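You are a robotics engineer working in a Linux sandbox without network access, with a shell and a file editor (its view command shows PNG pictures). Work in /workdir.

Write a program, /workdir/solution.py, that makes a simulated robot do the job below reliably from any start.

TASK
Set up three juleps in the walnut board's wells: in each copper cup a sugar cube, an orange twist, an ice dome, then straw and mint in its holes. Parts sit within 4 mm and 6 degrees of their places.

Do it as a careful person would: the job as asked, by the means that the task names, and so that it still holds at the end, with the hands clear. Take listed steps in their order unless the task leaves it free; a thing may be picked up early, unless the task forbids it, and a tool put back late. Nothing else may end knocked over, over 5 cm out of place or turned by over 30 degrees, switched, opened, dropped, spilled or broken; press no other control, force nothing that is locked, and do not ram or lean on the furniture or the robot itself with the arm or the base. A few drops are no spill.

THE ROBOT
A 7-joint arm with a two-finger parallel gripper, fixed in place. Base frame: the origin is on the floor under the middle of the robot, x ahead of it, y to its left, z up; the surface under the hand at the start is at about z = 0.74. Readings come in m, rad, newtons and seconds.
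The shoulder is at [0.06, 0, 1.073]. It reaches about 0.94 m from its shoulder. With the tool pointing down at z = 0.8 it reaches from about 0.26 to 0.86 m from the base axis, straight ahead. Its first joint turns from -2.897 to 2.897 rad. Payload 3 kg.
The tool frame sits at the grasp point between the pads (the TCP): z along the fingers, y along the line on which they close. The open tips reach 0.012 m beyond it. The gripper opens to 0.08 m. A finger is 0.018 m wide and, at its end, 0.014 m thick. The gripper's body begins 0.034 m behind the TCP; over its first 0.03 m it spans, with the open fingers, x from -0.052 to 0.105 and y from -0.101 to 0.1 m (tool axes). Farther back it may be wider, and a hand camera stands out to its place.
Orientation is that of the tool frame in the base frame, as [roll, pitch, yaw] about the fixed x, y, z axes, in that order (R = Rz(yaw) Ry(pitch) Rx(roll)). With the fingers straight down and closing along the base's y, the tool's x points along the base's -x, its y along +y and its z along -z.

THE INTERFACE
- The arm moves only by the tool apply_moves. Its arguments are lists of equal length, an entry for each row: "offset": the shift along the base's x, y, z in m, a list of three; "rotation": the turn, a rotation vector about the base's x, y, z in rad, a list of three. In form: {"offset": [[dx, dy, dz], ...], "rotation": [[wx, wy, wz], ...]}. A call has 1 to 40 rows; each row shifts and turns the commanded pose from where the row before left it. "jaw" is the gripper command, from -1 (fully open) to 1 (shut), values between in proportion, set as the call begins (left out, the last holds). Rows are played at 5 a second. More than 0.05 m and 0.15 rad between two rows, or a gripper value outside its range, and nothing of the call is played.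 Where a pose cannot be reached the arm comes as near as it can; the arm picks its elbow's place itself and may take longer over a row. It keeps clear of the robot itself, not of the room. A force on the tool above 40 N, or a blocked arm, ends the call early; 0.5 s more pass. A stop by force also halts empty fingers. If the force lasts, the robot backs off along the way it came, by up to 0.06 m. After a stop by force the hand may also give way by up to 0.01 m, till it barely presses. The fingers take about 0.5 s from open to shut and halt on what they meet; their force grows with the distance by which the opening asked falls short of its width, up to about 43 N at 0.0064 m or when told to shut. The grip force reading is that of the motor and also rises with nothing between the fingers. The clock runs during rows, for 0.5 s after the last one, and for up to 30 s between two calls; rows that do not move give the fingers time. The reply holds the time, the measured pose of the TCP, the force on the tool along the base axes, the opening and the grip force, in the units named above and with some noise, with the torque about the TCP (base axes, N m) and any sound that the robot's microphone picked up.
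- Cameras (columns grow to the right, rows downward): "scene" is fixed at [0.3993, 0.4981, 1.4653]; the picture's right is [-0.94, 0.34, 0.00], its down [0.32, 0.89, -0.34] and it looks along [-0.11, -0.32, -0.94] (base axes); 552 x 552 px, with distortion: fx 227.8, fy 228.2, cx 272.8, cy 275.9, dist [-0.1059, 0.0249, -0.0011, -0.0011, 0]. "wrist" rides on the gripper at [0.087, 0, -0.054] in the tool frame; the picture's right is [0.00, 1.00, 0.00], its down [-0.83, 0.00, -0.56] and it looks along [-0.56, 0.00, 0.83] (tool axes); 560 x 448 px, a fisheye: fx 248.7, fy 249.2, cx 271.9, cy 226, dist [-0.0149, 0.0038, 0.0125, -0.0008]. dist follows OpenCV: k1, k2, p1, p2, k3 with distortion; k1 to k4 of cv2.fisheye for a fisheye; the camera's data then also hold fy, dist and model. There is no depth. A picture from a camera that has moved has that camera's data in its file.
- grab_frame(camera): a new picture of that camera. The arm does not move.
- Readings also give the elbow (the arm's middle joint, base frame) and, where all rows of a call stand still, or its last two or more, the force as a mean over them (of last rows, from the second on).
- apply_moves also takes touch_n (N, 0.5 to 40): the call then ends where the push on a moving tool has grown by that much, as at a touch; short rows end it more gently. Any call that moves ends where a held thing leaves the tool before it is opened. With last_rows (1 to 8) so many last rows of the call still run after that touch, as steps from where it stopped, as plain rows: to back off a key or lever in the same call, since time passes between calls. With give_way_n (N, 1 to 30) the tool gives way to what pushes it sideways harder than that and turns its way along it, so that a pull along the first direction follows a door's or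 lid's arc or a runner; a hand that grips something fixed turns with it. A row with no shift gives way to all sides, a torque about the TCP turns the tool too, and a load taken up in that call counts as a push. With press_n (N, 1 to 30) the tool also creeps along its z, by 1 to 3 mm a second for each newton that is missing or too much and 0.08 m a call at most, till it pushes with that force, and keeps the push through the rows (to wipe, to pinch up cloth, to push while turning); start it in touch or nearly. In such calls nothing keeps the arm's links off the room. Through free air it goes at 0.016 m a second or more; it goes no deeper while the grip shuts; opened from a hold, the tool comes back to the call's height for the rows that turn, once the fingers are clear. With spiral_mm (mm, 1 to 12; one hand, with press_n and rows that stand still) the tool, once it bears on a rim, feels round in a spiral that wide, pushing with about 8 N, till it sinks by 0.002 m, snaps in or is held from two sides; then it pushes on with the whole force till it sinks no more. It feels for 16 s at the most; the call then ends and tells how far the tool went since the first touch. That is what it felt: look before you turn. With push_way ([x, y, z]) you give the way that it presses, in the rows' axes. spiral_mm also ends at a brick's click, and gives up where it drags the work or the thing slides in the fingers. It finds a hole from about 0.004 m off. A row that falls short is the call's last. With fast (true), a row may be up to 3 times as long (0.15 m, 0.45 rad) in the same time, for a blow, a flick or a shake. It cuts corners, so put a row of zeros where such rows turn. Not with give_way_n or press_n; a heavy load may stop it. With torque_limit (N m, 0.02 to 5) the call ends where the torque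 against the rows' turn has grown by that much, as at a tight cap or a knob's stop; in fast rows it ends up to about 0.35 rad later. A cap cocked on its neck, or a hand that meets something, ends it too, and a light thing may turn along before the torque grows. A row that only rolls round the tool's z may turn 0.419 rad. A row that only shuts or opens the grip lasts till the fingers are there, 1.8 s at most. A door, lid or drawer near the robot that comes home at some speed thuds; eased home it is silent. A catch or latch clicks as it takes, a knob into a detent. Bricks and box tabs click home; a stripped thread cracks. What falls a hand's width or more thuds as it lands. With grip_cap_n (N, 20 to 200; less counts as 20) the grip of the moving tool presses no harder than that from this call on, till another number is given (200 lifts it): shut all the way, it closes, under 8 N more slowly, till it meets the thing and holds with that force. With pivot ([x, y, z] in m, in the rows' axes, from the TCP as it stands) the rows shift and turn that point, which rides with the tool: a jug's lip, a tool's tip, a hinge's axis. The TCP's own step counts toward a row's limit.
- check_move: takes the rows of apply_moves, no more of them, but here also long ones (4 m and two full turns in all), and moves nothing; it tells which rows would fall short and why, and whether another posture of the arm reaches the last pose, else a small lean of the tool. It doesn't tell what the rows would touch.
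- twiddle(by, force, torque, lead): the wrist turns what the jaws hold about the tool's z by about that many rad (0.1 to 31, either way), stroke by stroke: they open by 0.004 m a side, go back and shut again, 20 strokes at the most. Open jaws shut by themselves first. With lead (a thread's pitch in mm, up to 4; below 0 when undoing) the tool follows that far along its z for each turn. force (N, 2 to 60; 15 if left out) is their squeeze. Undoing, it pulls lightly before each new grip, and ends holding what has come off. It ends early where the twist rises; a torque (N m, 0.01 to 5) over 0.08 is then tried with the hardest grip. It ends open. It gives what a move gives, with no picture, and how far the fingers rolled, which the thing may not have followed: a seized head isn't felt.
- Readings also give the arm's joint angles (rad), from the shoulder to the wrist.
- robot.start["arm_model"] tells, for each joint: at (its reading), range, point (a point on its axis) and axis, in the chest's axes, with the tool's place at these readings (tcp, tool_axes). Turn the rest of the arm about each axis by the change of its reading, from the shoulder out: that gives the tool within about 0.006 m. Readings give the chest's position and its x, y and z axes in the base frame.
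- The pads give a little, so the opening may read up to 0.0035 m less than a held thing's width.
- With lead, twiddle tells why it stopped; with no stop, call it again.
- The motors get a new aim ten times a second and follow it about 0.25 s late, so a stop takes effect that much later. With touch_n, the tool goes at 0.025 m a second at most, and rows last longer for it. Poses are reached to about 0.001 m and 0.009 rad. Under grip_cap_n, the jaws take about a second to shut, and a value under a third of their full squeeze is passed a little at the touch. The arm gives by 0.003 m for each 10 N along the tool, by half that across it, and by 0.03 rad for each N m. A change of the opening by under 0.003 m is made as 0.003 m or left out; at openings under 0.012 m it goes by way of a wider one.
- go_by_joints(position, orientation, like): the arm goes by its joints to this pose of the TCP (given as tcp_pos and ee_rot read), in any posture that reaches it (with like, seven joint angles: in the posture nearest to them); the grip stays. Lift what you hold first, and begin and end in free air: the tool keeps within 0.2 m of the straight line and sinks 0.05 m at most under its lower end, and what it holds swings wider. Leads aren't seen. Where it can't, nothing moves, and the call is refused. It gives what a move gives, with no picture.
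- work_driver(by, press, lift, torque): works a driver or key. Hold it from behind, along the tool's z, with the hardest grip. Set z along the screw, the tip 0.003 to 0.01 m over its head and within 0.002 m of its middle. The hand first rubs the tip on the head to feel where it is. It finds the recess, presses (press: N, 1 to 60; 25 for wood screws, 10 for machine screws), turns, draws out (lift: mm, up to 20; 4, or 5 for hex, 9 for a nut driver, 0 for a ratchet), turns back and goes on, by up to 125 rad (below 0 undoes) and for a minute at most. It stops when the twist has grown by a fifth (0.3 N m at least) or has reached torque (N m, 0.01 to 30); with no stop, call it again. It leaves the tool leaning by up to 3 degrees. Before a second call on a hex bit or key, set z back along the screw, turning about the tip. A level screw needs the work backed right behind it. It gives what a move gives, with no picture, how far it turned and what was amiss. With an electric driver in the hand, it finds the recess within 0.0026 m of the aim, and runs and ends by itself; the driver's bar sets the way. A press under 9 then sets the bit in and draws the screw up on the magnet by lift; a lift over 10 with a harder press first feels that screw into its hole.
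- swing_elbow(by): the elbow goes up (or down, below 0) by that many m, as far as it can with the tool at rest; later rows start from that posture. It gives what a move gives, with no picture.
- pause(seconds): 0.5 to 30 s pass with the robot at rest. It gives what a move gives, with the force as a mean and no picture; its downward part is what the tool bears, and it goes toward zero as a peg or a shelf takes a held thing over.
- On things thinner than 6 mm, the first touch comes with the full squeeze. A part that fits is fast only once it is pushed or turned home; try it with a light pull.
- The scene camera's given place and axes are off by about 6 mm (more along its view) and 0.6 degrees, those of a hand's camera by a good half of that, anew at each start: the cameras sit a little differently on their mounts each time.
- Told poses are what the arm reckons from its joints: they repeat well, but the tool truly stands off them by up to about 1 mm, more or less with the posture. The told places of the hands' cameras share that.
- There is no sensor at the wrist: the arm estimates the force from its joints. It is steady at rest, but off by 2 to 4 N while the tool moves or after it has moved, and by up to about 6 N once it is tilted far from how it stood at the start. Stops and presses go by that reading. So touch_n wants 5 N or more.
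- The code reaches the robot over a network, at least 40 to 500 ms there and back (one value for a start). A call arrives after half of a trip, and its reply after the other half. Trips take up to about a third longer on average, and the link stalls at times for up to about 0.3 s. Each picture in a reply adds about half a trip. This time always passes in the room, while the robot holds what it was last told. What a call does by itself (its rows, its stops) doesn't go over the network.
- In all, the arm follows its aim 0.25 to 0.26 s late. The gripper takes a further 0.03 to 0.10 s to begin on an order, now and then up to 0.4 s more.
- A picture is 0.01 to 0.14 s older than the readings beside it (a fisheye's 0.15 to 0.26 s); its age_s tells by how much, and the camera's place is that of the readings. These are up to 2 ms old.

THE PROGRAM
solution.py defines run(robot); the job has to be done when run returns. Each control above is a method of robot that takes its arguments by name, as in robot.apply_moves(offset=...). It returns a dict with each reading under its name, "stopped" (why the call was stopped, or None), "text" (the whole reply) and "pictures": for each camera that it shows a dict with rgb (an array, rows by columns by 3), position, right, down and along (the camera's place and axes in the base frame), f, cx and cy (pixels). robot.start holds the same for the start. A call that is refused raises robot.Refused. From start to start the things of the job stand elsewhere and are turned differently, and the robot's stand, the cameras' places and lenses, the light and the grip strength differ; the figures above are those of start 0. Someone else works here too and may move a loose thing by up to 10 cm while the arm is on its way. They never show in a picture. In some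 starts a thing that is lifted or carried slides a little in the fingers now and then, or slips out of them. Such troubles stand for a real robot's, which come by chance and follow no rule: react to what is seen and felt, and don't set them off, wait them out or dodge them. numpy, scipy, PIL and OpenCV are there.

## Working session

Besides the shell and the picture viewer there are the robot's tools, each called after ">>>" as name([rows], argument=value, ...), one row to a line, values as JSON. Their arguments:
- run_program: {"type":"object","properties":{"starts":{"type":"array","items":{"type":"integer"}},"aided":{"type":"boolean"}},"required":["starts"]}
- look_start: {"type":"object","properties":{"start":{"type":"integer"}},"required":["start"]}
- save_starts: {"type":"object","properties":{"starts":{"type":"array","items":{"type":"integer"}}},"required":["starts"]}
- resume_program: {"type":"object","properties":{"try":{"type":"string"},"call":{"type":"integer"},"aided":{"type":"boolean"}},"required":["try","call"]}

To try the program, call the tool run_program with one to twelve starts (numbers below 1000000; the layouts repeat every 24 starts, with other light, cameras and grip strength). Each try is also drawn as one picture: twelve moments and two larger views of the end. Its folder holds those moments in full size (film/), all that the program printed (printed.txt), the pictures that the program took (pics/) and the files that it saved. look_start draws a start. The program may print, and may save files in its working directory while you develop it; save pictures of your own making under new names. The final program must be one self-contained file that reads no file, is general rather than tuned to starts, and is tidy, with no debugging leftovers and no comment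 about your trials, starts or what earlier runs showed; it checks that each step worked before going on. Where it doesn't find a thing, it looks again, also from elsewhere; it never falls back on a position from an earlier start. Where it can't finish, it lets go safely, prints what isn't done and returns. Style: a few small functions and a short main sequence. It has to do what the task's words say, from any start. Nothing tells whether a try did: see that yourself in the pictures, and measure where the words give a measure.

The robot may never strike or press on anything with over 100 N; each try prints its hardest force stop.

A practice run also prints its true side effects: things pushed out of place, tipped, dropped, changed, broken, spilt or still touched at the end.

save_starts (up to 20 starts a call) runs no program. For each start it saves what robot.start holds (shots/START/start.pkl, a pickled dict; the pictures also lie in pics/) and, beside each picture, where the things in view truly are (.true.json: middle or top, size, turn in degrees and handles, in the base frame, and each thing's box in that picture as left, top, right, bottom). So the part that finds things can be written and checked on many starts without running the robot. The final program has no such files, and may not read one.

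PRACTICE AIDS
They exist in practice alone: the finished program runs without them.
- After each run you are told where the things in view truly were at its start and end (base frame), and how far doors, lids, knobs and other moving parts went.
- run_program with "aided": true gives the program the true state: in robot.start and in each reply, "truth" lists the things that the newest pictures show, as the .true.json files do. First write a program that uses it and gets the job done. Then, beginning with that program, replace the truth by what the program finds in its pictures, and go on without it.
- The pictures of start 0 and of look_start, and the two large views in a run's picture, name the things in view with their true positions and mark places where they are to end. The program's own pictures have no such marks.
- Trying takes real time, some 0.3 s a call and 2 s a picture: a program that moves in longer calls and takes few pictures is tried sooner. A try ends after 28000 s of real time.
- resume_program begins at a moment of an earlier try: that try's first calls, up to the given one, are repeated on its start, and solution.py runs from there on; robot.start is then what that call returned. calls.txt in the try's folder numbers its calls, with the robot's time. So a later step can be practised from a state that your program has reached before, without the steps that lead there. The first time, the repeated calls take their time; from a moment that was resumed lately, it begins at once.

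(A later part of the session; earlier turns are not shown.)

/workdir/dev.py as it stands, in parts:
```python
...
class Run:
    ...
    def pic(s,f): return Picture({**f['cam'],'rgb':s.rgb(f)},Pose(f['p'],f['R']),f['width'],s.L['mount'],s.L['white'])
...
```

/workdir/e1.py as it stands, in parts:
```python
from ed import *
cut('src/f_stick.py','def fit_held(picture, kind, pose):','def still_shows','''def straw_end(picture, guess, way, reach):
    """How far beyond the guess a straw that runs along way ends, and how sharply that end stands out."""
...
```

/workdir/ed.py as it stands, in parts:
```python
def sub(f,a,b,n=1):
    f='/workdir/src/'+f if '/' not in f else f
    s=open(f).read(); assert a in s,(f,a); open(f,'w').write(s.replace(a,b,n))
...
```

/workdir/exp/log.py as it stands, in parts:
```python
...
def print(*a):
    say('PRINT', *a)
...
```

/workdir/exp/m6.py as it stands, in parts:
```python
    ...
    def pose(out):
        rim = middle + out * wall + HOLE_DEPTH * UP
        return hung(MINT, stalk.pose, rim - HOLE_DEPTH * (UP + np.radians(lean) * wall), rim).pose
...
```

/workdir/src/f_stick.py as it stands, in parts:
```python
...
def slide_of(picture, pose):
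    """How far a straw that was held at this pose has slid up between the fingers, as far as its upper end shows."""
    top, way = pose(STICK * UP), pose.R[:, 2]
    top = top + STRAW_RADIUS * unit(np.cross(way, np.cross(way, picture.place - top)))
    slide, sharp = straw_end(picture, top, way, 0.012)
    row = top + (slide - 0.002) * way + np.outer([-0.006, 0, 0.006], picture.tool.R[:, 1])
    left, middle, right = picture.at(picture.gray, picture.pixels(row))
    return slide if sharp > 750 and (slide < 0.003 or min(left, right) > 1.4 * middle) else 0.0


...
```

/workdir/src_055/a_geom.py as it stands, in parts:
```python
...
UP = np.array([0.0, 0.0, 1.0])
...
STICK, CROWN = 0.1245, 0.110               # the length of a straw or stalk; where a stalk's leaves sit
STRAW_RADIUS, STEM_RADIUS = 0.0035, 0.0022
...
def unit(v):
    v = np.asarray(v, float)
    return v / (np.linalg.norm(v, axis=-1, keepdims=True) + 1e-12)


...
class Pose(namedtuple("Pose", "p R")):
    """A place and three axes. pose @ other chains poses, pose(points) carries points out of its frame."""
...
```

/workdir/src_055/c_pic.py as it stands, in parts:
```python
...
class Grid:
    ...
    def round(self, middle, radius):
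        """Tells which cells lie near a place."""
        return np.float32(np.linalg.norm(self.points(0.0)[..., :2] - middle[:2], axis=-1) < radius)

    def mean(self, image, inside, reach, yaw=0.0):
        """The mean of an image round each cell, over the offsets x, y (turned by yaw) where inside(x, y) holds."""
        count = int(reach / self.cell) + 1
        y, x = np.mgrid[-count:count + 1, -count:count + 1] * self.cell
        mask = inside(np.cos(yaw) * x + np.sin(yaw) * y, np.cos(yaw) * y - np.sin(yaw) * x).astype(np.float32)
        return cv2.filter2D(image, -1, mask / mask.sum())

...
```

```bash
cd /workdir && cat src/g_room.py exp/log.py dev.py sm.sh; cat exp/k1.py
```

```text
# ------------------------------------------------------------------ what stands on the counter

class Pair:
    """The heights that two pictures, taken side by side from one level, show by stereo."""
    CELL, LEVEL, RANGE = 0.0013, COUNTER - 0.012, 128

    def __init__(self, a, b):
        self.lens, base = a.place, apart(a.place, b.place)
        along = heading(bearing(b.place - a.place))
        self.axes = self.CELL * np.array([np.cross(UP, along), along])
        self.corner = at_height(a.place, self.LEVEL) - np.array([277, 231 + self.RANGE]) @ self.axes
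        rows, columns = np.indices((554, 540 + self.RANGE), np.int16)
        plane = np.dstack([rows, columns]) @ np.float32(self.axes) + np.float32(self.corner)
        spots = [picture.pixels(plane) for picture in (a, b)]
        lift = np.uint8(np.clip(110 * np.sqrt(np.arange(256) / 50), 0, 255))
        left, right = (lift[picture.at(picture.rgb, at)] for picture, at in zip((a, b), spots))
        matcher = cv2.StereoSGBM_create(0, self.RANGE, 5, P1=300, P2=2400, disp12MaxDiff=1, uniquenessRatio=10,
                                        speckleWindowSize=60, speckleRange=2, mode=cv2.STEREO_SGBM_MODE_SGBM_3WAY)
        shift = np.float32(matcher.compute(left, right)) / 16
        free = [cv2.erode(p.at(p.free, at), np.ones((7, 7))) > 0 for p, at in zip((a, b), spots)]
        known = (shift > 0) & free[0] & free[1][rows, np.clip(columns - np.int16(shift), 0, columns)]
        points = plane + (np.float32(self.lens) - plane) * (shift / (float(base / self.CELL) + shift))[..., None]
        self.rise = np.float16(np.where(known, points[..., 2] - COUNTER, np.nan))
        raised = points[..., 2] > COUNTER + 0.012
        self.points = thinned(np.vstack([points[::2, ::2][(known & raised)[::2, ::2]],
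                                         points[::12, ::12][(known & ~raised)[::12, ::12]]]), 0.003)

    def gap(self, points):
        """How far below the points the surface is seen, along the lines of sight; nan where unknown."""
        spot = self.lens + (points - self.lens) * ((self.LEVEL - self.lens[2]) / (points[:, 2:] - self.lens[2]))
        cells = np.round(self.axes @ (spot - self.corner).T / self.CELL ** 2)
        return points[:, 2] - COUNTER - ndimage.map_coordinates(np.float32(self.rise), cells, order=0, cval=np.nan)


def surfaces(pictures):
    """Points on the counter and on what stands there, where the stereo pairs of a row of pictures agree."""
    pairs = [Pair(a, b) for a, b in zip(pictures, pictures[1:])
             if 0.03 < apart(a.place, b.place) < 0.12 and abs(a.place[2] - b.place[2]) < 0.004]
    kept = []
    for points in np.array_split(thinned(np.vstack([pair.points for pair in pairs]), 0.003), 8):
        gaps = np.array([pair.gap(points) for pair in pairs])
        agree, through = (np.abs(gaps) < 0.005).sum(0), (gaps > 0.012).sum(0)
        kept.append(points[(agree >= 3) & (agree > 0.8 * through)])
    return np.vstack(kept)


def plain_marble(pictures, middle):
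    """A map of where the counter shows bright and without colour."""
    return blend(pictures, (ramp(p.light, -0.75, -0.45) * ramp(np.hypot(p.red, p.blue), 0.2, 0.12) for p in pictures),
                 Grid(middle, Relief.REACH, 0.004).points(COUNTER))


def hand_skin(width):
    """Points on the fingers, the gripper's body, the camera and the wrist, in the tool frame."""
    boxes = [([-0.021, -0.102, -0.044], [0.021, 0.102, -0.034], 0.005),
             ([-0.032, -0.104, -0.1], [0.032, 0.104, -0.042], 0.006),
             ([-0.052, -0.021, -0.085], [0.11, 0.021, -0.041], 0.006)]
    for side in (-1, 1):
        for back, front, thick in ((0.002, FINGERTIP, 0.015), (-0.01, 0.002, 0.02), (-0.034, -0.01, 0.026)):
            boxes.append(([-PAD[0], side * width / 2, back], [PAD[0], side * (width / 2 + thick), front], 0.004))
    wrist = [radius * circle(40) - back * UP for back, radius in zip(np.arange(0.1, 0.3, 0.01), [0.047] * 5 + [0.062] * 15)]
    return np.vstack([box_skin(*box) for box in boxes] + wrist)


def tray_rim(parts, margin, height):
    """Points on the rim of the low tray in which these parts lie."""
    if len(parts) < 2:
        return np.zeros((0, 3))
    middle, size, angle = cv2.minAreaRect(np.float32([part.foot[:2] for part in parts]))
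    half = np.r_[np.divide(size, 2) + margin, 0.0]
    points = box_skin(-half, half, 0.0015)
    points = points[(np.abs(points) > half - 0.005)[:, :2].any(1)]
    return Pose(at_height(middle, COUNTER + height), turn(np.radians(angle) * UP))(points)


class Relief:
    """The height of everything on the counter, to keep the hand and its load clear of it."""
    REACH = 0.8
    MARGINS = (0.0, 0.003, 0.006, 0.010, 0.016)
    FINES = (12.0, 3.0, 1.2, 0.5, 0.2)

    def __init__(self, points, plain, parts, middle, far):
        self.grid = Grid(middle, self.REACH, 0.002)
        self.counter = cv2.morphologyEx(self.drawn(points), cv2.MORPH_CLOSE, self.disc(0.02)) > 0
        self.counter &= cv2.resize(plain, self.counter.shape) > 0.5
        own = cv2.dilate(self.drawn(np.vstack([part.pose(skin(part.kind)) for part in parts])), self.disc(0.011))
        small, domes = ([part for part in parts if part.kind in kinds] for kinds in ((CUBE, TWIST), (DOME,)))
        self.dish_rim = self.drawn(tray_rim(small, 0.028, 0.009))
        self.rims = np.maximum(self.dish_rim, self.drawn(tray_rim(domes, 0.039, 0.012)))
        dish = cv2.dilate(self.drawn(np.reshape([part.pose(0.025 * UP) for part in small], (-1, 3))), self.disc(0.05))
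        self.taken = (dish > 0) | (own > COUNTER + 0.06)
        points = points[points[:, 2] > np.maximum(np.maximum(own + 0.015, dish), COUNTER + 0.018)[self.cells(points)]]
        area = self.patch_area(points)
        cards = points[((points - middle) @ far > 0.15) & (points[:, 2] > COUNTER + 0.045) & (area > 0.002)][::3]
        self.fixed = cv2.dilate(self.drawn(points[area > 0.00012]), np.ones((2, 2)))
        self.fixed = np.clip(cv2.medianBlur(self.fixed, 5), self.fixed - 0.005, self.fixed)
        for rise in np.arange(0, 0.22, 0.005):  # the tops of the leaning cards lie too near the camera for stereo
            higher = cards + rise * (UP + np.tan(np.radians(30)) * far)
            self.fixed = np.maximum(self.fixed, cv2.dilate(self.drawn(higher[higher[:, 2] < 1.01]), np.ones((2, 2))))
        block = [part.pose(0.036 * UP) for part in parts if part.kind in (STRAW, MINT) and part.way[2] > 0.99]
        self.fixed = np.maximum(self.fixed, cv2.dilate(self.drawn(np.reshape(block, (-1, 3))), self.disc(0.012)))
        self.stand(parts)

    def patch_area(self, points):
        """The area of the connected patch that each point belongs to. Tiny patches are noise."""
        patches = cv2.morphologyEx(np.uint8(self.drawn(points) > 0), cv2.MORPH_CLOSE, np.ones((3, 3)))
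        labels = cv2.connectedComponents(patches)[1]
        return np.bincount(labels.ravel())[labels[self.cells(points)]] * self.grid.cell ** 2

    def disc(self, radius):
        size = 2 * int(np.ceil(radius / self.grid.cell)) + 1
        return cv2.getStructuringElement(cv2.MORPH_ELLIPSE, (size, size))

    def cells(self, points):
        cells = np.clip(np.round(self.grid.cells(points)).astype(int), 0, self.grid.size - 1)
        return cells[..., 1], cells[..., 0]

    def drawn(self, points):
        image = np.zeros((self.grid.size, self.grid.size), np.float32)
        np.maximum.at(image, self.cells(points), points[:, 2].astype(np.float32))
        return image

    def stand(self, parts):
        """Takes these parts as standing among the fixed things."""
        heights = np.maximum(self.fixed, self.drawn(np.vstack([part.pose(skin(part.kind)) for part in parts])))
        self.ceilings = [cv2.dilate(heights, self.disc(margin)) + margin for margin in self.MARGINS]
        return self

    def fine(self, points):
        """A cost that grows as the points come near to anything, or to what stands above them."""
        if points[:, 2].min() < COUNTER + 0.001:
            return np.inf
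        cells = self.cells(points)
        depths = [(ceiling[cells] - points[:, 2]).max() for ceiling in self.ceilings]
        return (sum(fine * (0.3 + 0.7 * ramp(depth, 0, 0.015)) for fine, depth in zip(self.FINES, depths) if depth > 0)
                + 2 * ramp((self.rims[cells] - points[:, 2]).max(), 0.002, 0.006))

    def fouls(self, points):
        """The share of the points that lie inside something."""
        return np.mean(np.maximum(self.ceilings[0], self.rims)[self.cells(points)] > points[:, 2])

    def open_spots(self):
        """Places on the bare counter, those with the most room round them first."""
        def room(blocked):
            return cv2.distanceTransform(np.uint8(~blocked), cv2.DIST_L2, 5) * self.grid.cell

        level = np.minimum(room(~self.counter), room(self.taken | (self.ceilings[0] > 0)))
        return self.grid.peaks(np.minimum(level, 0.09) + 0.2 * np.minimum(room(self.ceilings[0] > COUNTER + 0.04), 0.2)
                               + 0.01 * level, 0.06, 0.02, COUNTER, most=60)

    def headroom(self, points):
        """How far the points have to be raised to pass over everything."""
        return (np.maximum(self.ceilings[-1][self.cells(points)], COUNTER + 0.03) - points[:, 2]).max()


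# ---------------------------------------------------------------- development log
import pickle, sys, traceback, time
np.set_printoptions(linewidth=200, suppress=True, precision=1)
LOG = dict(frames=[], events=[], calls=[], tag=[], truth={})
_out = open('log.txt', 'w')
def say(*a):
    _print('%4d %6.1f' % (len(LOG['calls']), LOG['calls'][-1]['time_s'] if LOG['calls'] else 0), *a, file=_out, flush=True)
_print = print
def print(*a):
    say('PRINT', *a)
NAMES = {'copper cup': 'cup', 'sugar cube': 'cube', 'orange twist': 'twist', 'ice dome': 'dome', 'straw': 'straw', 'mint stalk': 'mint', 'walnut board': 'board'}
def true_of(part, at=None):
    at = part.middle if at is None else at
    T = [t for t in LOG.get('T', []) if NAMES[part.kind.name] in t['name'] and 'block' not in t['name']]
    return min(T, key=lambda t: np.linalg.norm(t['centre'] - at), default=None)
def versus(part):
    t = true_of(part)
    if t is None: return 'no truth'
    return 'true-est %s yaw %.0f tilt %d' % ((t['centre'] - part.middle) * 1e3, np.degrees(wrap(np.radians(t['yaw']) - part.yaw, 2 * np.pi / part.kind.turns)), t['tilt'])
class Spy:
    def __init__(s, robot): s.r = robot; s.start = robot.start; s.Refused = robot.Refused
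    def __getattr__(s, name):
        f = getattr(s.r, name)
        def call(**k):
            r = f(**k)
            LOG['calls'].append({**{q: r.get(q) for q in ('time_s', 'tcp_pos', 'ee_rot', 'contact_force', 'grip_width', 'finger_force', 'stopped', 'joint angles', 'sound')}, 'name': name, 'tag': '/'.join(LOG['tag'])})
            if r.get('time_s') is None: LOG['calls'][-1]['time_s'] = LOG['calls'][-2]['time_s']
            if name == 'grab_frame': LOG['T'] = r.get('truth', [])
            if r.get('stopped'): say('STOP', '/'.join(LOG['tag']), r['stopped'][:150], r.get('contact_force'), r.get('tcp_pos'))
            if name not in ('grab_frame', 'apply_moves'): say('CALL', name, r['text'][:100].replace('\n', ' '))
            elif 'short' in r['text']: say('SHORT', '/'.join(LOG['tag']), r['text'][:160].replace('\n', ' '))
            if r.get('sound'): say('SOUND', r['sound'])
            return r
        return call
def traced(name, after=None, owner=None):
    f = getattr(owner, name) if owner else globals()[name]
    def g(*a, **k):
        LOG['tag'].append(name)
        try: r = f(*a, **k)
        finally: LOG['tag'].pop()
        if after: after(r, *a, **k)
        return r
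    setattr(owner, name, g) if owner else globals().__setitem__(name, g)
def _frame(r, hand):
    rec = dict(call=len(LOG['calls']), p=hand.pose.p, R=hand.pose.R, width=hand.width, tag='/'.join(LOG['tag']), truth=LOG['T'], step=LOG.get('step'),
               load=hand.load and hand.load.kind.name, held=hand.load and tuple(hand.held), cam={k: v for k, v in r[0].items() if k != 'rgb'})
    LOG['frames'].append(rec); LOG['mount'], LOG['white'] = hand.mount, hand.white
    if hand.load:
        q = Part(hand.load.kind, [0, 0, 0]); q.pose = hand.pose @ hand.held; t = true_of(q)
        if t: say('   held', rec['tag'], 'off', (t['centre'] - q.middle) @ hand.pose.R * 1e3, 'tilt %d/%.0f' % (t['tilt'], np.degrees(np.arccos(min(q.way[2], 1)))), 'yaw %.0f' % np.degrees(wrap(np.radians(t['yaw']) - q.yaw, 2 * np.pi / q.kind.turns)), 'w %.1f f %.1f' % (hand.width * 1e3, hand.squeeze), 'level', turn_vector(q.pose.R @ turn(-q.yaw * UP))[:2] * 1e3 if q.way[2] > 0.99 else '')
def _inspect(r, counter, kind, well):
    seat = counter.place(kind, well); q = Part(kind, seat.p, bearing(seat.R[:, 0]))
    say('   inspect', kind.name, well, 'TRUE vs seat:', versus(q), '| seen', r and ('foot %s mid %s yaw %.1f tilt %.1f q %.2f' % ((r.foot - seat.p) @ seat.R * 1e3, (r.middle - q.middle) @ seat.R * 1e3, np.degrees(wrap(r.yaw - q.yaw, 2 * np.pi / kind.turns)), np.degrees(np.arccos(r.way[2])), r.quality)))
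    LOG['events'].append(('inspect', len(LOG['frames']), kind.name, well, tuple(seat), true_of(q)))
def _survey(c, hand):
    say('survey mount', hand.mount * 1e3, [(NAMES[k.name], sum(p.kind is k for p in c.loose)) for k in KINDS[1:]], 'board %.0f' % np.degrees(wrap(c.board.yaw - c.far + np.pi / 2)))
    LOG['counter'] = c
traced('frame', _frame, Hand)
traced('survey', _survey)
traced('inspect', _inspect)
traced('look_closely', lambda r, c, part, *a: say('   close', versus(part)))
traced('plan', lambda r, c, part, *a, **k: len(a) > 2 or say('   plan', part.middle * 1e3, '%.1f' % r[0], '' if r[1] is None else 'tilt %.2f' % np.arccos(-r[1].R[2, 2])), Counter)
traced('look_about', lambda r, c, kinds, spot: say('   about', [p.middle * 1e3 for p in c.loose if p.kind in kinds]), Counter)
traced('still_shows', lambda r, *a: r or say('   NOT THERE'))
traced('fit_held_cup', lambda r, pic, pose: say('   fit_cup q %.2f' % r.quality, 'moved', (r.foot - pose.p) @ pic.tool.R * 1e3, versus(r)))
def _level(r, h, axes): say('   level', (h.pose.R[:, 2] - axes[:, 2]) * 1e3, (told_axes(LOG['frames'][-1]['cam']).T @ tool_from_camera(h.sights)[0])[:, 2] * 1e3 - axes[:, 2] * 1e3)
traced('level', _level, Hand)
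traced('settle', lambda r, h, goal, *a: say('   settle', (goal.p - (h.pose @ h.held).p)[:2] * 1e3), Hand)
traced('pinch_lightly', lambda r, h, *a: say('   pinch', r, h.width, h.squeeze), Hand)
traced('grip', None, Hand)
traced('fit_held', lambda r, pic, kind, pose: say('   fit_held q %.2f' % r.quality, 'moved', (r.foot - pose.p) @ pic.tool.R * 1e3, versus(r)))
traced('choose', lambda r, c, o, part: say('   choose', part.middle * 1e3, '%.1f' % r[0], r[1] and r[1].inverse()(CROWN * UP) * 1e3), Counter)
traced('lay_out', lambda r, *a: say('   laid out'))
for _n in ('take', 'fetch', 'set_cup', 'set_dome', 'drop_in', 'thread_in', 'stand_up', 'recover', 'measure_load', 'put_back', 'reseat', 'set_down'): traced(_n)
_fit = fit
def fit(counter, kind, well, least=0.0):
    LOG['step'] = (kind.name, well); say('FIT', 'again' if least else '', kind.name, well); return _fit(counter, kind, well, least)
_run = run
def run(robot):
    t = time.time()
    try: _run(Spy(robot))
    except Exception: say(traceback.format_exc()); _print('CRASH')
    say('END real %.0f' % (time.time() - t))
    c = LOG.pop('counter', None)
    if c: LOG.update(middle=c.middle, far=c.far, fixed=c.hand.relief.fixed, counter_map=c.hand.relief.counter, seats={(k.name, w): tuple(c.seat(k, w)) for k in KINDS[1:] for w in range(3) if c.host(k, w)})
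    LOG['sights'] = c and c.hand.sights
    LOG['start'] = {k: v for k, v in robot.start.items() if k != 'pictures'}
    pickle.dump(LOG, open('log.pkl', 'wb'))
traced('fit_well', lambda r, pic, seat: say('   well', ((r.p - seat.p) @ pic.tool.R * 1e3)[:2]))
traced('edge_in', lambda r, *a: r or say('   CAUGHT'))
traced('feel_in', lambda r, *a: r or say('   CAUGHT'))

def _contents(r, c, well, pictures):
    fl = c.floor(well)
    for p in r:
        pl = c.place(p.kind, well)
        say('   see', p.kind.name, 'q %.2f' % p.quality, versus(p), 'err', (p.foot - pl.p) @ pl.R[:, :2] * 1e3, '%.1f' % np.degrees(wrap(p.yaw - bearing(pl.R[:, 0]), 2 * np.pi / p.kind.turns)), 'lens', fl.inverse()(pictures[-1].place) * 1e3)
    LOG['events'].append(('see', len(LOG['frames']), len(pictures), tuple(fl), [(p.kind.name, tuple(p.pose), p.quality) for p in r], [t for t in LOG['T'] if apart(t['centre'], fl.p) < 0.03]))
traced('contents', _contents, Counter)
def _poke(r, hand, axes, floor, s, e):
    X = lambda z: '-' if z is None else '%.1f,%.1f' % (z.real * 1e3, z.imag * 1e3)
    say('   poke', X(s), X(e), 'did', X(r[0]), X(r[1]))
    LOG['events'].append(('poke', len(LOG['frames']), s, e, r, tuple(floor)))
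traced('learn', lambda r, n, *a: say('   learn %.1f,%.1f +-%.1f' % (n.offsets.mean().real * 1e3, n.offsets.mean().imag * 1e3, n.offsets.std() * 1e3)), Nudger)
traced('unwind', lambda r, h, *a: say('   UNWIND'), Hand)
traced('poke', _poke)
traced('poker', lambda r, pl, stalk, seat: say('   poker', stalk.middle * 1e3, '%.1f' % r[0]), Planner)
traced('nudge')
traced('rake', lambda r, c, stalk: say('   RAKED', stalk.middle * 1e3))
traced('raking', lambda r, pl, stalk: say('   raking', stalk.middle * 1e3, '%.1f' % r[0], r[1] and (r[1][-1] - r[1][0]) * 1e3), Planner)
traced('follow_board', lambda r, c: say('   board', versus(c.board)), Counter)
traced('dome_offset', lambda r, *a: say('   dome off', r[:2] * 1e3))
traced('slide_of', lambda r, *a: abs(r) > 0.0008 and say('   slide %.1f' % (r * 1e3)))
traced('pinch_leaves', lambda r, h, *a: say('   leaves', r, '%.1f %.1f' % (h.width * 1e3, h.squeeze)), Hand)
import glob,pickle,time,sys
exec(''.join(open(f).read() for f in sorted(glob.glob('/workdir/src/*.py'))))
COUNTER=0.74
def loadset(s,mount=None):
    d=pickle.load(open(f'/workdir/data/s{s}.pkl','rb'))
    if mount is None:
        try: mount=pickle.load(open('/workdir/data/mounts.pkl','rb'))[s]
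        except Exception: mount=np.zeros(6)
    white=white_of([v['pic'] for v in d['views']])
    P=[Picture(v['pic'],Pose(v['p'],v['R']),v['width'],mount,white) for v in d['views']]
    return P,d
def truth(d,name): return [t for t in d['truth'] if name in t['name']]
def save(f,im): cv2.imwrite('/workdir/v/'+f,np.clip(im,0,255).astype(np.uint8)[...,::-1] if im.ndim==3 else np.clip(im,0,255).astype(np.uint8))
def tile(ims,cols):
    ims=list(ims)
    while len(ims)%cols: ims.append(np.zeros_like(ims[0]))
    return np.vstack([np.hstack(ims[i:i+cols]) for i in range(0,len(ims),cols)])
np.set_printoptions(linewidth=170,suppress=True,precision=2)
class Run:
    def __init__(s,name):
        s.dir=glob.glob(f'/workdir/runs/{name}*')[0] if '_' not in name else '/workdir/runs/'+name
        s.L=pickle.load(open(s.dir+'/log.pkl','rb')); s.F=s.L['frames']
        names=sorted(glob.glob(s.dir+'/pics/*_wrist.png'),key=lambda n:int(n.split('/')[-1].split('_')[0]))[1:]
        for f,n in zip(s.F,names): f['file']=n
    def rgb(s,f): return cv2.imread(f['file'])[...,::-1]
    def pic(s,f): return Picture({**f['cam'],'rgb':s.rgb(f)},Pose(f['p'],f['R']),f['width'],s.L['mount'],s.L['white'])
    def sel(s,tag=None,kind=None,well=None): return [f for f in s.F if (tag is None or f['tag']==tag) and (kind is None or f['step'] and kind in f['step'][0]) and (well is None or f['step'] and f['step'][1]==well)]
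def label(im,t):
    im=np.ascontiguousarray(im).astype(np.uint8); cv2.putText(im,str(t),(3,13),0,0.45,(255,255,0),1); return im
NM={'cup':CUP,'cube':CUBE,'twist':TWIST,'dome':DOME,'straw':STRAW,'mint':MINT,'board':BOARD}
def true_part(t):
    k=next((k for n,k in NM.items() if n in t['name'] and 'block' not in t['name']),None)
    if k is None: return None
    return Part(k,np.array(t['centre'])-UP*(k.outline[-1][0]/2 if k.outline else 0.011),np.radians(t['yaw']))
def relief_of(r):
    rel=Relief.__new__(Relief); rel.grid=Grid(r.L['middle'],0.8,0.002); rel.fixed=r.L['fixed']; return rel
import os
def scene(s):
    f=f'/workdir/data/scene{s}.pkl'
    if os.path.exists(f): d=pickle.load(open(f,'rb'))
    else:
        r=Run(sorted(os.path.basename(os.path.dirname(x)) for x in glob.glob(f'/workdir/runs/*_start{s}/log.pkl'))[-1])
        P=[r.pic(f) for f in r.F if not f['step']][-31:]; o,n=r.L['middle'],r.L['far']; mid=o-0.1*heading(n)-0.03*heading(n+np.pi/2)
        parts=[(k.name,f.pose.p,f.pose.R) for k in KINDS for f in find(k,P,mid,0.45)[:3]]
        d=dict(o=o,n=n,parts=parts,points=surfaces(P),plain=plain_marble(P,o),start=r.L['start']); pickle.dump(d,open(f,'wb'))
    parts=[]
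    for name,p,R in d['parts']:
        q=Part([k for k in KINDS if k.name==name][0],p); q.pose=Pose(p,R); parts.append(q)
    return d,parts
ALL=[72,73,74,3,100,101,102,103,104,105,106,107,108,109,110,111,16,17,18,19,20,21,22,23]
def sweep_of(s):
    d,parts=scene(s); r=Run(os.path.basename(d['run'])); r.L['mount']=d['mount']
    return [r.pic(f) for f in r.F if f['tag']=='survey'][-31:]
def ortho(P,mid,far,reach,cell,z=COUNTER+0.01):
    n=int(reach/cell); v,u=np.mgrid[-n:n,-n:n]*cell
    pts=np.float32(at_height(mid,z)+u[...,None]*heading(far-np.pi/2)-v[...,None]*heading(far))
    tot=w=0
    for p in P:
        px,wt=p.view_of(pts); wt=(wt/20)**6
        tot=tot+p.at(np.float32(p.rgb),px)*wt[...,None]; w=w+wt
    return tot/(w[...,None]+1e-20)
#!/bin/bash
# usage: sm.sh run  -> per start: troubles and last inspection per part
for d in runs/$1_start*; do n=$(basename $d); echo "== $n $(grep END $d/log.txt | awk '{print $1,"calls",$5,"s"}')"
python3 - $d/log.txt <<'P'
import sys,re,collections
step=None; out=collections.OrderedDict(); seen={}; t0={}
for l in open(sys.argv[1]):
    w=l.split()
    if len(w)<3: continue
    if w[2]=='FIT': step=w[-2][:5]+w[-1]; out.setdefault(step,[]); t0[step]=w[0]
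    elif w[2]=='PRINT':
        t=' '.join(w[3:]); t=re.sub(r'\b(a|an|the|copper|sugar|orange|ice|stalk) ','',t)[:26]; out.setdefault(step,[]).append('%s:%s'%(w[0],t))
    elif w[2]=='inspect':
        m=re.search(r'true-est \[(.*?)\] yaw (\S+) tilt (\d+)',l)
        if m:
            v=[float(x) for x in m.group(1).split()]; e=sum(x*x for x in v)**.5; y=0 if step[:3] in('cup','str','sta') or 'straw' in l else abs(float(m.group(2)))
            out[step].append('(%.1f %d %s%s)'%(e,y,m.group(3),' X' if e>4 or y>6 or int(m.group(3))>6 else ''))
        else: out[step].append('(?)')
    elif w[2]=='see':
        m=re.search(r'true-est \[(.*?)\] yaw (\S+) tilt (\d+) err \[(.*?)\] (\S+)',l)
        if m:
            v=[float(x) for x in m.group(4).split()]; e=sum(x*x for x in v)**.5; tl=int(m.group(3)); tl=abs((tl+45)%90-45) if w[4]=='cube' else tl
            seen.setdefault(step,{})[w[4]]='(%s %.1f %d %d%s)'%(w[4][0],e,abs(float(m.group(5))),tl,' X' if e>3.5 or abs(float(m.group(5)))>5.5 or tl>5 else '')
    elif 'Traceback' in l: out.setdefault(step,[]).append('CRASH')
    elif w[2]=='laid': out[step].append('laid')
    elif w[2]=='poke': out[step].append('poke')
    elif w[2]=='UNWIND' and step: pass
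    elif w[2]=='CAUGHT': out[step].append('c')
for k,v in out.items():
    if k in seen: v=v+[''.join(seen[k].values())]
    if len(v)!=1 or 'X' in v[0] or v[0][0]!='(':
        r=[]
        for x in v:
            key=x.split(':')[-1]
            if r and r[-1][1]==key: r[-1][2]+=1
            else: r.append([x,key,1])
        print('  ',k,'@'+t0.get(k,''),' '.join(x+('*%d'%n if n>1 else '') for x,_,n in r)[:330])
P
done

MISS = [None]
_fi = feel_in
def feel_in(hand, seat, depth):
    if MISS[0] is not None and hand.load.kind is STRAW:
        seat, MISS[0] = seat.shifted(MISS[0]), None
        hand.go(hand.aim.shifted(at_height(seat.p - (hand.pose @ hand.held).p, 0)))
    return _fi(hand, seat, depth)
def dropped(counter, kind, rng):
    hand = counter.hand; say('DROP', kind.name); LOG['step'] = ('drop ' + kind.name, 0)
    seat = counter.place(kind, 0)
    plans = [(*counter.plan(part, seat, None), part) for part in counter.loose if part.kind is kind]
    cost, grasp, spin, part = min(plans, key=lambda o: o[0])
    if not grasp: return
    fetch(counter, part, grasp)
    spots = [s for s in hand.relief.open_spots()[:14] if hand.joints.solve(Pose(s + 0.25 * UP, hand.aim.R)) is not None]
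    spot = spots[rng.integers(min(len(spots), 5))]
    pose = Pose(spot + UP * (0.09 if kind is CUP else 0.125) - hand.aim.R @ hand.held.p, hand.aim.R)
    pose = pose.shifted(UP * max(hand.headroom(pose, hand.shape()), 0))
    hand.travel(pose)
    hand.load = None; counter.loose.remove(part)
    d = heading(rng.uniform(0, 6.28))
    hand.play(pose.shifted(-0.03 * d + 0.005 * UP))
    hand.play(pose.shifted(0.03 * d + 0.005 * UP), jaw=-1.0, stride=0.03)
    hand.robot.pause(seconds=4)
    before = [np.array(t['centre']) for f in LOG['frames'][:-1] for t in f['truth'] if NAMES[kind.name] in t['name'] and not f['load']]
    LOG['tag'].append('wide'); hand.open(0.06); hand.look_round(spot, hand.joints.split(hand.aim)[1], 0.28); LOG['tag'].pop()
    new = [t for f in LOG['frames'][-3:] for t in f['truth'] if NAMES[kind.name] in t['name'] and 'block' not in t['name'] and min(np.linalg.norm(b - t['centre']) for b in before) > 0.004]
    say('FELL', spot * 1e3, new[-1:])
    at = np.array(new[-1]['centre']) if new else spot
    if kind in (CUP, DOME):
        hand.relief.fixed = np.maximum(hand.relief.fixed, cv2.dilate(hand.relief.drawn(at[None] + 0.03 * UP), hand.relief.disc(0.04)))
    counter.refresh()
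    LOG['tag'].append('near'); hand.look_round(at_height(at, COUNTER + 0.02), hand.joints.split(hand.aim)[1], 0.18); LOG['tag'].pop()
    LOG['events'].append(('fell', len(LOG['frames']), kind.name, spot, new[-1:]))
def _run(robot):
    hand = Hand(robot); counter = survey(hand); rng = np.random.default_rng(int(counter.far * 1e5) % 1000); w = 2
    fit(counter, CUP, w); fit(counter, DOME, w)
    MISS[0] = 0.0035 * heading(rng.uniform(0, 6.28)); say('MISS', MISS[0] @ counter.board.pose.R * 1e3)
    fit(counter, STRAW, w); fit(counter, MINT, w)
    for kind in (STRAW, TWIST, DOME, CUP, DOME, STRAW, CUP):
        try: dropped(counter, kind, rng)
        except Trouble as t:
            print(t); recover(counter, kind, 0)
```

```bash
cd /workdir && cat src/b_arm.py | sed -n 85,161p; grep -n "MISS" runs/056_start75/log.txt; awk '/MISS/{f=1} /FIT.*mint/{f=0} f' runs/056_start75/log.txt | cut -c1-170 | head -70
```

```text
    def __init__(self, robot):
        self.robot = robot
        self.joints = Kinematics(robot.start)
        self.read(robot.start)
        self.aim, self.resting = self.pose, False

    def read(self, reply):
        self.pose = Pose(np.array(reply["tcp_pos"]), Rotation.from_euler("xyz", reply["ee_rot"]).as_matrix())
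        self.q, self.stopped = np.array(reply["joint angles"]), reply.get("stopped")
        self.width, self.squeeze = reply["grip_width"], reply["finger_force"]

    def steps(self, start, end, stride):
        """Poses from start to end, near enough to each other to be rows."""
        (lean0, yaw0), (lean1, yaw1) = self.joints.split(start), self.joints.split(end)
        angle = np.linalg.norm(lean1 - lean0) + abs(yaw1 - yaw0)
        count = int(np.ceil(max(np.linalg.norm(end.p - start.p) / stride, angle / 0.14, 1)))
        return [Pose(start.p + (end.p - start.p) * s,
                     turn(lean0 + (lean1 - lean0) * s) @ facing(yaw0 + (yaw1 - yaw0) * s))
                for s in np.arange(1, count + 1) / count]

    def miss(self):
        """How far the tool stands from its aim, a turn of a tenth of a radian counting as a centimetre."""
        return max(np.linalg.norm(self.pose.p - self.aim.p), 0.1 * np.linalg.norm(turn_vector(self.pose.R @ self.aim.R.T)))

    def play(self, *poses, stride=0.04, **options):
        """Sends the rows that lead through the poses; tells whether they all ran."""
        path = [self.aim]
        for pose in poses:
            path += self.steps(path[-1], pose, stride)
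        self.resting = len(poses) > 2 and poses[-1] is poses[-3]
        for first in range(0, len(path) - 1, 40):
            part = path[first:first + 41]
            self.read(self.robot.apply_moves(
                offset=[(b.p - a.p).tolist() for a, b in zip(part, part[1:])],
                rotation=[turn_vector(b.R @ a.R.T).tolist() for a, b in zip(part, part[1:])], **options))
            self.aim = part[-1]
            if self.stopped or self.miss() > 0.012:
                self.aim, self.resting = self.pose, False
                return False
        return True

    def move(self, *poses, **options):
        """Goes through the poses, making up for a small shortfall; tells whether the last one was reached."""
        for _ in range(3):
            if not self.play(*poses, **options):
                return False
            if self.miss() < 0.002:
                return True
            self.aim, poses = self.pose, poses[-1:]
        return False

    def feel(self, *poses):
        """Goes slowly through the poses; tells whether it got there without touching anything."""
        return self.play(*poses, touch_n=6)

    def rest(self):
        if not self.resting:
            self.play(self.aim, self.aim, self.aim)

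    def open(self, width, rows=2):
        self.play(*[self.aim] * rows, jaw=float(np.clip(1 - width / 0.04, -1, 1)), grip_cap_n=20)
        self.resting = False

    def by_joints(self, pose):
        """Goes to a pose in free air and takes the elbow-up posture there."""
        like = self.joints.solve(pose)
        if like is not None:
            with suppress(self.robot.Refused):
                self.read(self.robot.go_by_joints(position=pose.p.tolist(), like=like.tolist(),
                                                  orientation=Rotation.from_matrix(pose.R).as_euler("xyz").tolist()))
                self.aim, self.resting = self.pose, False

    def raise_elbow(self):
        if self.joints.swivel(self.q) > 0.15:
            with suppress(self.robot.Refused):
                self.read(self.robot.swing_elbow(by=0.2))
                self.move(self.aim)
26: 162  218.3 MISS [1.5 3.1 0. ]
 162  218.3 MISS [1.5 3.1 0. ]
 162  218.3 FIT  straw 2
 162  218.3    plan [813.  428.  808.2] 0.7 tilt 0.40
 162  218.3    plan [844.6 389.3 808.2] 1.0 tilt 0.60
 162  218.3    plan [876.4 350.5 808.2] 1.0 tilt 0.60
 171  240.4    close true-est [-0.2 -0.1 -0.2] yaw -6 tilt 0
 174  250.5 CALL swing_elbow time_s: 250.5 tcp_pos: [0.7966, 0.4232, 0.8959] ee_rot: [-3.14, 0.403, -2.887] contact_force: [-0.3,
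 284  407.9    pinch False 0.0151 0.1
 286  410.2 PRINT trouble: the fingers missed the straw
 286  410.2    plan [812.2 428.1 808.2] 0.8 tilt 0.60
 286  410.2    plan [844.6 389.3 808.2] 1.0 tilt 0.60
 286  410.2    plan [876.4 350.5 808.2] 1.0 tilt 0.60
 296  439.6    close true-est [ 0.2  0.2 -0.2] yaw 3 tilt 0
 299  447.3 CALL swing_elbow time_s: 447.3 tcp_pos: [0.7877, 0.4336, 0.8955] ee_rot: [3.14, 0.604, 2.88] contact_force: [-0.2, -1
 380  552.1    pinch True 0.0067 1.3
 385  556.4    held fetch off [ 0.4 -0.1  0.4] tilt 0/0 yaw -6 w 6.7 f 0.8 level [ 2.1 -3.5]
 385  556.4    slide 2.0
 387  561.0    held thread_in/measure_load off [1.2 0.5 2.1] tilt 0/0 yaw -6 w 6.7 f 1.4 level [ 3.4 -3.1]
 387  561.0    fit_held q 1.00 moved [ 0.6 -0.5 -0.4] true-est [ 1.1  0.3 -2.1] yaw -6 tilt 0
 389  565.3    held thread_in off [0.2 0.7 2.2] tilt 0/0 yaw -6 w 6.7 f 1.8 level [ 1.9 -4.3]
 389  565.3    dome off [ 0.3 -0.4]
 401  575.7    settle [ 0.1 -0.5]
 404  578.1    held thread_in/feel_in off [-5.2  0.6 -2.9] tilt 2/0 yaw -6 w 6.7 f 1.4 level [ 1.9 -4.3]
 404  578.1    slide 7.8
 405  579.2    CAUGHT
 407  582.2    held thread_in/measure_load off [-0.3  0.2  3.1] tilt 2/0 yaw -6 w 6.7 f 1.5 level [ 1.9 -4.3]
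 407  582.2    fit_held q 1.00 moved [-2.2  0.3  1.5] true-est [ 0.6 -0.7 -2.5] yaw -6 tilt 2
 409  586.3    held thread_in off [ 0.6 -0.   3.2] tilt 0/0 yaw -6 w 6.7 f 1.4 level [4.2 0.8]
 409  586.3    dome off [ 0.5 -1.1]
 411  588.3    settle [-0.1  0. ]
 414  590.7    held thread_in/feel_in off [-4.1  0.1 -3.5] tilt 1/0 yaw -6 w 6.7 f 1.1 level [4.2 0.8]
 414  590.7    slide 7.6
 415  591.8    CAUGHT
 417  595.9    held thread_in/measure_load off [-0.4  0.1  3.3] tilt 1/0 yaw -6 w 6.7 f 1.4 level [ 2.7 -0.6]
 417  595.9    fit_held q 1.00 moved [-1.6  0.1  1. ] true-est [ 1.1 -1.  -2.8] yaw -6 tilt 1
 419  600.0    held thread_in off [0.6 0.1 2.6] tilt 1/0 yaw -6 w 6.7 f 1.4 level [ 1.4 -7.5]
 419  600.0    dome off [ 1.1 -1.5]
 423  603.7    settle [-0.2  0.4]
 424  605.0 STOP thread_in/feel_in stopped in row 1: the force on the tool changed by as much as was asked; the commanded pose now lies on the row's line, as far along as
 426  606.2    held thread_in/feel_in off [-1.8 -0.1 -0.2] tilt 1/0 yaw -6 w 6.7 f 1.3 level [-3.5  4.5]
 426  606.2    slide 3.9
 427  607.3    CAUGHT
 429  611.2    held thread_in/measure_load off [ 1.  -0.6  3.1] tilt 0/0 yaw -6 w 6.7 f 1.5 level [ 5.3 -0.1]
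 429  611.2    fit_held q 1.00 moved [-0.1 -0.2  0.1] true-est [ 0.4 -0.7 -3.1] yaw -6 tilt 0
 431  615.4    held thread_in off [ 0.2 -0.2  3. ] tilt 0/0 yaw -6 w 6.7 f 1.4 level [ 3.9 -1.6]
 431  615.4    dome off [ 1.2 -1.4]
 434  618.2    settle [-0.4 -0.2]
 437  620.6    held thread_in/feel_in off [-3.9  0.5 -3.3] tilt 2/0 yaw -6 w 6.7 f 1.4 level [ 3.9 -1.6]
 437  620.6    slide 4.8
 438  621.8    CAUGHT
 440  625.7    held thread_in/measure_load off [-1.4 -0.6  1.1] tilt 2/0 yaw -6 w 6.7 f 0.8 level [ 3.9 -1.6]
 440  625.7    fit_held q 1.00 moved [-4.2 -0.2  2.5] true-est [-0.1 -0.5 -0.3] yaw -6 tilt 2
 442  629.8    held thread_in off [-0.4  0.2  0.3] tilt 1/0 yaw -6 w 6.7 f 1.3 level [-0.3  0.8]
 442  629.8    slide -0.9
 442  629.8    dome off [ 1.4 -1. ]
 445  632.6    settle [-0.1 -0.4]
 448  635.0    held thread_in/feel_in off [-4.3  0.7 -7.9] tilt 5/0 yaw -6 w 6.7 f 1.5 level [-0.3  0.8]
 451  638.4    held thread_in/feel_in off [-27.4   0.1 -25.6] tilt 16/0 yaw -7 w 6.7 f 1.9 level [-0.3  0.8]
 462  658.4    inspect straw 2 TRUE vs seat: true-est [  55.7  -51.  -123.2] yaw 6 tilt 100 | seen None
 469  669.0    about [array([844.6, 389.3, 808.2]), array([876.4, 350.5, 808.2])]
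 469  669.0 PRINT trouble: the straw didn't arrive in its place
 469  669.0    plan [844.6 389.3 808.2] 0.9 tilt 0.60
 469  669.0    plan [876.4 350.5 808.2] 1.0 tilt 0.60
 476  682.8    close true-est [ 0.1 -0.3 -0.2] yaw -6 tilt 0
 479  692.4 CALL swing_elbow time_s: 692.4 tcp_pos: [0.8206, 0.3823, 0.8948] ee_rot: [3.142, 0.6, -2.883] contact_force: [-0.6, 0
 528  755.9    pinch True 0.007 2.3
 533  760.2    held fetch off [-0.8 -0.4 -0.4] tilt 0/0 yaw -7 w 7.0 f 1.3 level [ 0.4 -3.5]
 533  760.2    slide 3.1
 536  772.6 CALL go_by_joints time_s: 772.6 tcp_pos: [0.5253, 0.0661, 1.0901] ee_rot: [-3.136, 0.593, 2.36] contact_force: [-2.4, 
 536  772.6    UNWIND
```

```bash
cd /workdir && cp -r src src_056 && cat ed.py && python3 - <<'E'
from ed import *
sub('src/f_stick.py','''    top = top + STRAW_RADIUS * unit(np.cross(way, np.cross(way, picture.place - top)))
''','''    sight = top - picture.place
    top = top - STRAW_RADIUS * np.sign(sight @ way) * unit(sight - way * (sight @ way))
''')
E
cat > t160.py <<'E'
from dev import *
rows=[]
for d in sorted(glob.glob('runs/05[3-6]_start*')):
    try: r=Run(os.path.basename(d))
    except Exception: continue
    for f in r.F:
        if f['load']=='straw' and 'file' in f:
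            tool=Pose(f['p'],f['R']); pose=tool@Pose(*f['held']); mid=pose(STICK/2*UP)
            T=[t for t in f['truth'] if 'straw' in t['name'] and 'block' not in t['name']]
            if not T: continue
            t=min(T,key=lambda t:np.linalg.norm(t['centre']-mid))
            if np.linalg.norm(t['centre']-mid)>0.015: continue
            true=(t['centre']-mid)@pose.R[:,2]; s=slide_of(r.pic(f),pose)
            tilt=np.arctan2(-f['R'][2,0],-f['R'][2,2])
            rows.append((round(float(tilt),1),true*1e3,s*1e3))
rows=np.array(rows)
for tl in np.unique(rows[:,0]):
    m=rows[rows[:,0]==tl]; ok=m[:,2]!=0
    print(tl,len(m),'none',(~ok).sum(),'err mean %.1f sd %.1f max %.1f'%((m[ok,2]-m[ok,1]).mean(),(m[ok,2]-m[ok,1]).std(),abs(m[ok,2]-m[ok,1]).max()) if ok.any() else '')
E
python3 t160.py
```

```text
def sub(f,a,b,n=1):
    f='/workdir/src/'+f if '/' not in f else f
    s=open(f).read(); assert a in s,(f,a); open(f,'w').write(s.replace(a,b,n))
def cut(f,a,b,new=''):
    f='/workdir/src/'+f if '/' not in f else f
    s=open(f).read(); i=s.index(a); j=s.index(b,i+1) if b else len(s); open(f,'w').write(s[:i]+new+s[j:])
-0.1 10 none 0 err mean -2.4 sd 2.3 max 5.3
-0.0 127 none 17 err mean 0.3 sd 1.3 max 5.4
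0.2 27 none 1 err mean 0.3 sd 0.9 max 4.0
0.4 12 none 0 err mean 0.4 sd 0.6 max 1.3
0.5 2 none 0 err mean -6.8 sd 4.0 max 10.8
0.6 27 none 0 err mean 0.6 sd 0.9 max 2.4
```

```bash
cd /workdir && sed -i 's/rows.append((round(float(tilt),1),true\*1e3,s\*1e3))/rows.append((round(float(tilt),1),true*1e3,s*1e3))\n            if s and abs(s-true)>0.002: print(d[5:],f["call"],f["tag"],"tilt %.2f true %.1f est %.1f"%(tilt,true*1e3,s*1e3), (f["p"]-pose.p)@pose.R[:,2]*1e3)/' t160.py && python3 t160.py
```

```text
053_start18 222 thread_in/measure_load tilt 0.02 true 0.1 est -5.4 90.02608220387877
053_start18 226 thread_in tilt -0.07 true -0.9 est -4.9 89.97729137686505
053_start18 234 thread_in/feel_in tilt -0.07 true 0.1 est -5.1 89.97729137686505
055_start107 962 thread_in/feel_in tilt 0.19 true -1.2 est -5.2 89.6902707928265
055_start108 985 thread_in/feel_in tilt -0.02 true 0.0 est 2.1 112.6928263522263
055_start21 1020 thread_in/measure_load tilt 0.01 true -1.2 est -4.4 90.2145791418643
055_start21 1031 thread_in/feel_in tilt -0.06 true -0.2 est -4.3 90.21076063457758
055_start73 848 thread_in/measure_load tilt 0.02 true -1.4 est -5.6 90.4395403680578
055_start73 855 thread_in/feel_in tilt -0.04 true -0.6 est -5.2 90.39181864414803
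056_start73 248 thread_in/measure_load tilt -0.01 true -1.6 est -5.7 90.88788497301475
056_start73 250 thread_in tilt -0.09 true 3.1 est 0.9 96.590383726666
056_start73 255 thread_in/feel_in tilt -0.09 true 5.0 est 0.0 95.64316264978285
056_start73 258 thread_in/feel_in tilt -0.09 true 3.5 est -0.1 95.59200754937979
056_start75 437 thread_in/feel_in tilt 0.56 true 4.9 est 2.5 95.57961055358503
056_start75 440 thread_in/measure_load tilt 0.56 true -0.2 est -2.3 90.76173208073173
056_start75 442 thread_in tilt 0.51 true -0.0 est -2.8 90.82498738933084
056_start75 448 thread_in/feel_in tilt 0.51 true 9.0 est -1.8 91.73308866040303
-0.1 10 none 0 err mean -2.4 sd 2.3 max 5.3
-0.0 127 none 17 err mean 0.3 sd 1.3 max 5.4
0.2 27 none 1 err mean 0.3 sd 0.9 max 4.0
0.4 12 none 0 err mean 0.4 sd 0.6 max 1.3
0.5 2 none 0 err mean -6.8 sd 4.0 max 10.8
0.6 27 none 0 err mean 0.6 sd 0.9 max 2.4
```

```bash
cd /workdir && awk '$1>=170 && $1<=260' runs/056_start73/log.txt | cut -c1-170 | head -40
```

```text
 176  244.3    settle [-0.4 -0.4]
 179  248.2    held set_dome/feel_in off [-0.8 -0.3 -0.4] tilt 0/0 yaw 0 w 55.6 f 18.6 level [-1.2  1.6]
 188  257.9    inspect ice dome 2 TRUE vs seat: true-est [-0.5  1.1  0. ] yaw 0 tilt 0 | seen foot [-1.3 -0.  -0.6] mid [-1.3 -0.  -0.6] yaw 0.5 tilt 0.0 q 1.00
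 188  257.9 MISS [ 0.3 -3.5  0. ]
 188  257.9 FIT  straw 2
 188  257.9    plan [593.4 542.8 808.2] 0.0 tilt 0.00
 188  257.9    plan [628.7 507.5 808.2] 0.0 tilt 0.00
 188  257.9    plan [663.9 471.9 808.2] 0.0 tilt 0.00
 195  270.4    close true-est [-0.6  1.  -0.2] yaw -0 tilt 0
 199  282.6 CALL swing_elbow time_s: 282.6 tcp_pos: [0.593, 0.5434, 0.8984] ee_rot: [-3.14, -0.004, -3.136] contact_force: [0.5, 
 222  309.6    pinch True 0.0066 1.6
 227  313.8    held fetch off [0.9 0.1 1.8] tilt 0/0 yaw -6 w 6.6 f 1.7 level [ 0.6 -0.9]
 227  313.8    slide -2.0
 229  318.6    held thread_in/measure_load off [ 0.4 -0.3  2. ] tilt 0/0 yaw -6 w 6.6 f 1.3 level [1.  3.3]
 229  318.6    slide -1.7
 229  318.6    fit_held q 1.00 moved [-0.2 -0.2 -0. ] true-est [-0.4  0.3 -0.4] yaw -6 tilt 0
 231  321.9    held thread_in off [0.2 0.6 2.5] tilt 1/1 yaw -6 w 6.6 f 1.3 level [3.2 8.2]
 231  321.9    slide -2.5
 231  321.9    dome off [ 0.5 -0.2]
 239  328.9    settle [-0.5  0.1]
 240  330.1 STOP thread_in/feel_in stopped in row 1: the force on the tool changed by as much as was asked; the commanded pose now lies on the row's line, as far along as
 242  331.4    held thread_in/feel_in off [-0.2 -0.1 -1.7] tilt 0/1 yaw -6 w 6.6 f 1.7 level [3.2 8.2]
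 242  331.4    slide 2.2
 243  334.0 STOP thread_in/feel_in stopped in row 2: the force on the tool changed by as much as was asked; the commanded pose now lies on the row's line, as far along as
 245  335.2    held thread_in/feel_in off [ -1.6  -0.1 -26.5] tilt 2/1 yaw -6 w 6.6 f 1.4 level [3.2 8.2]
 246  336.5    CAUGHT
 248  339.8    held thread_in/measure_load off [-1.5  0.7  1.5] tilt 3/0 yaw -6 w 6.6 f 1.4 level [-2.3 -0.3]
 248  339.8    slide -5.7
 248  339.8    fit_held q 0.99 moved [-7.5 -0.  -0.4] true-est [-0.4  1.4  4. ] yaw -6 tilt 3
 250  343.3    held thread_in off [ 1.1  0.7 -3.1] tilt 1/0 yaw -5 w 6.6 f 1.7 level [-1.1 -2.2]
 250  343.3    slide 0.9
 250  343.3    dome off [ 0.1 -2.2]
 252  345.3    settle [-0.1  0.2]
 255  347.8    held thread_in/feel_in off [ 0.7  0.6 -4.9] tilt 2/0 yaw -5 w 6.6 f 0.9 level [-1.1 -2.2]
 258  351.3    held thread_in/feel_in off [ 1.  -0.1 -3.5] tilt 2/0 yaw -5 w 6.6 f 1.2 level [-1.1 -2.2]
```

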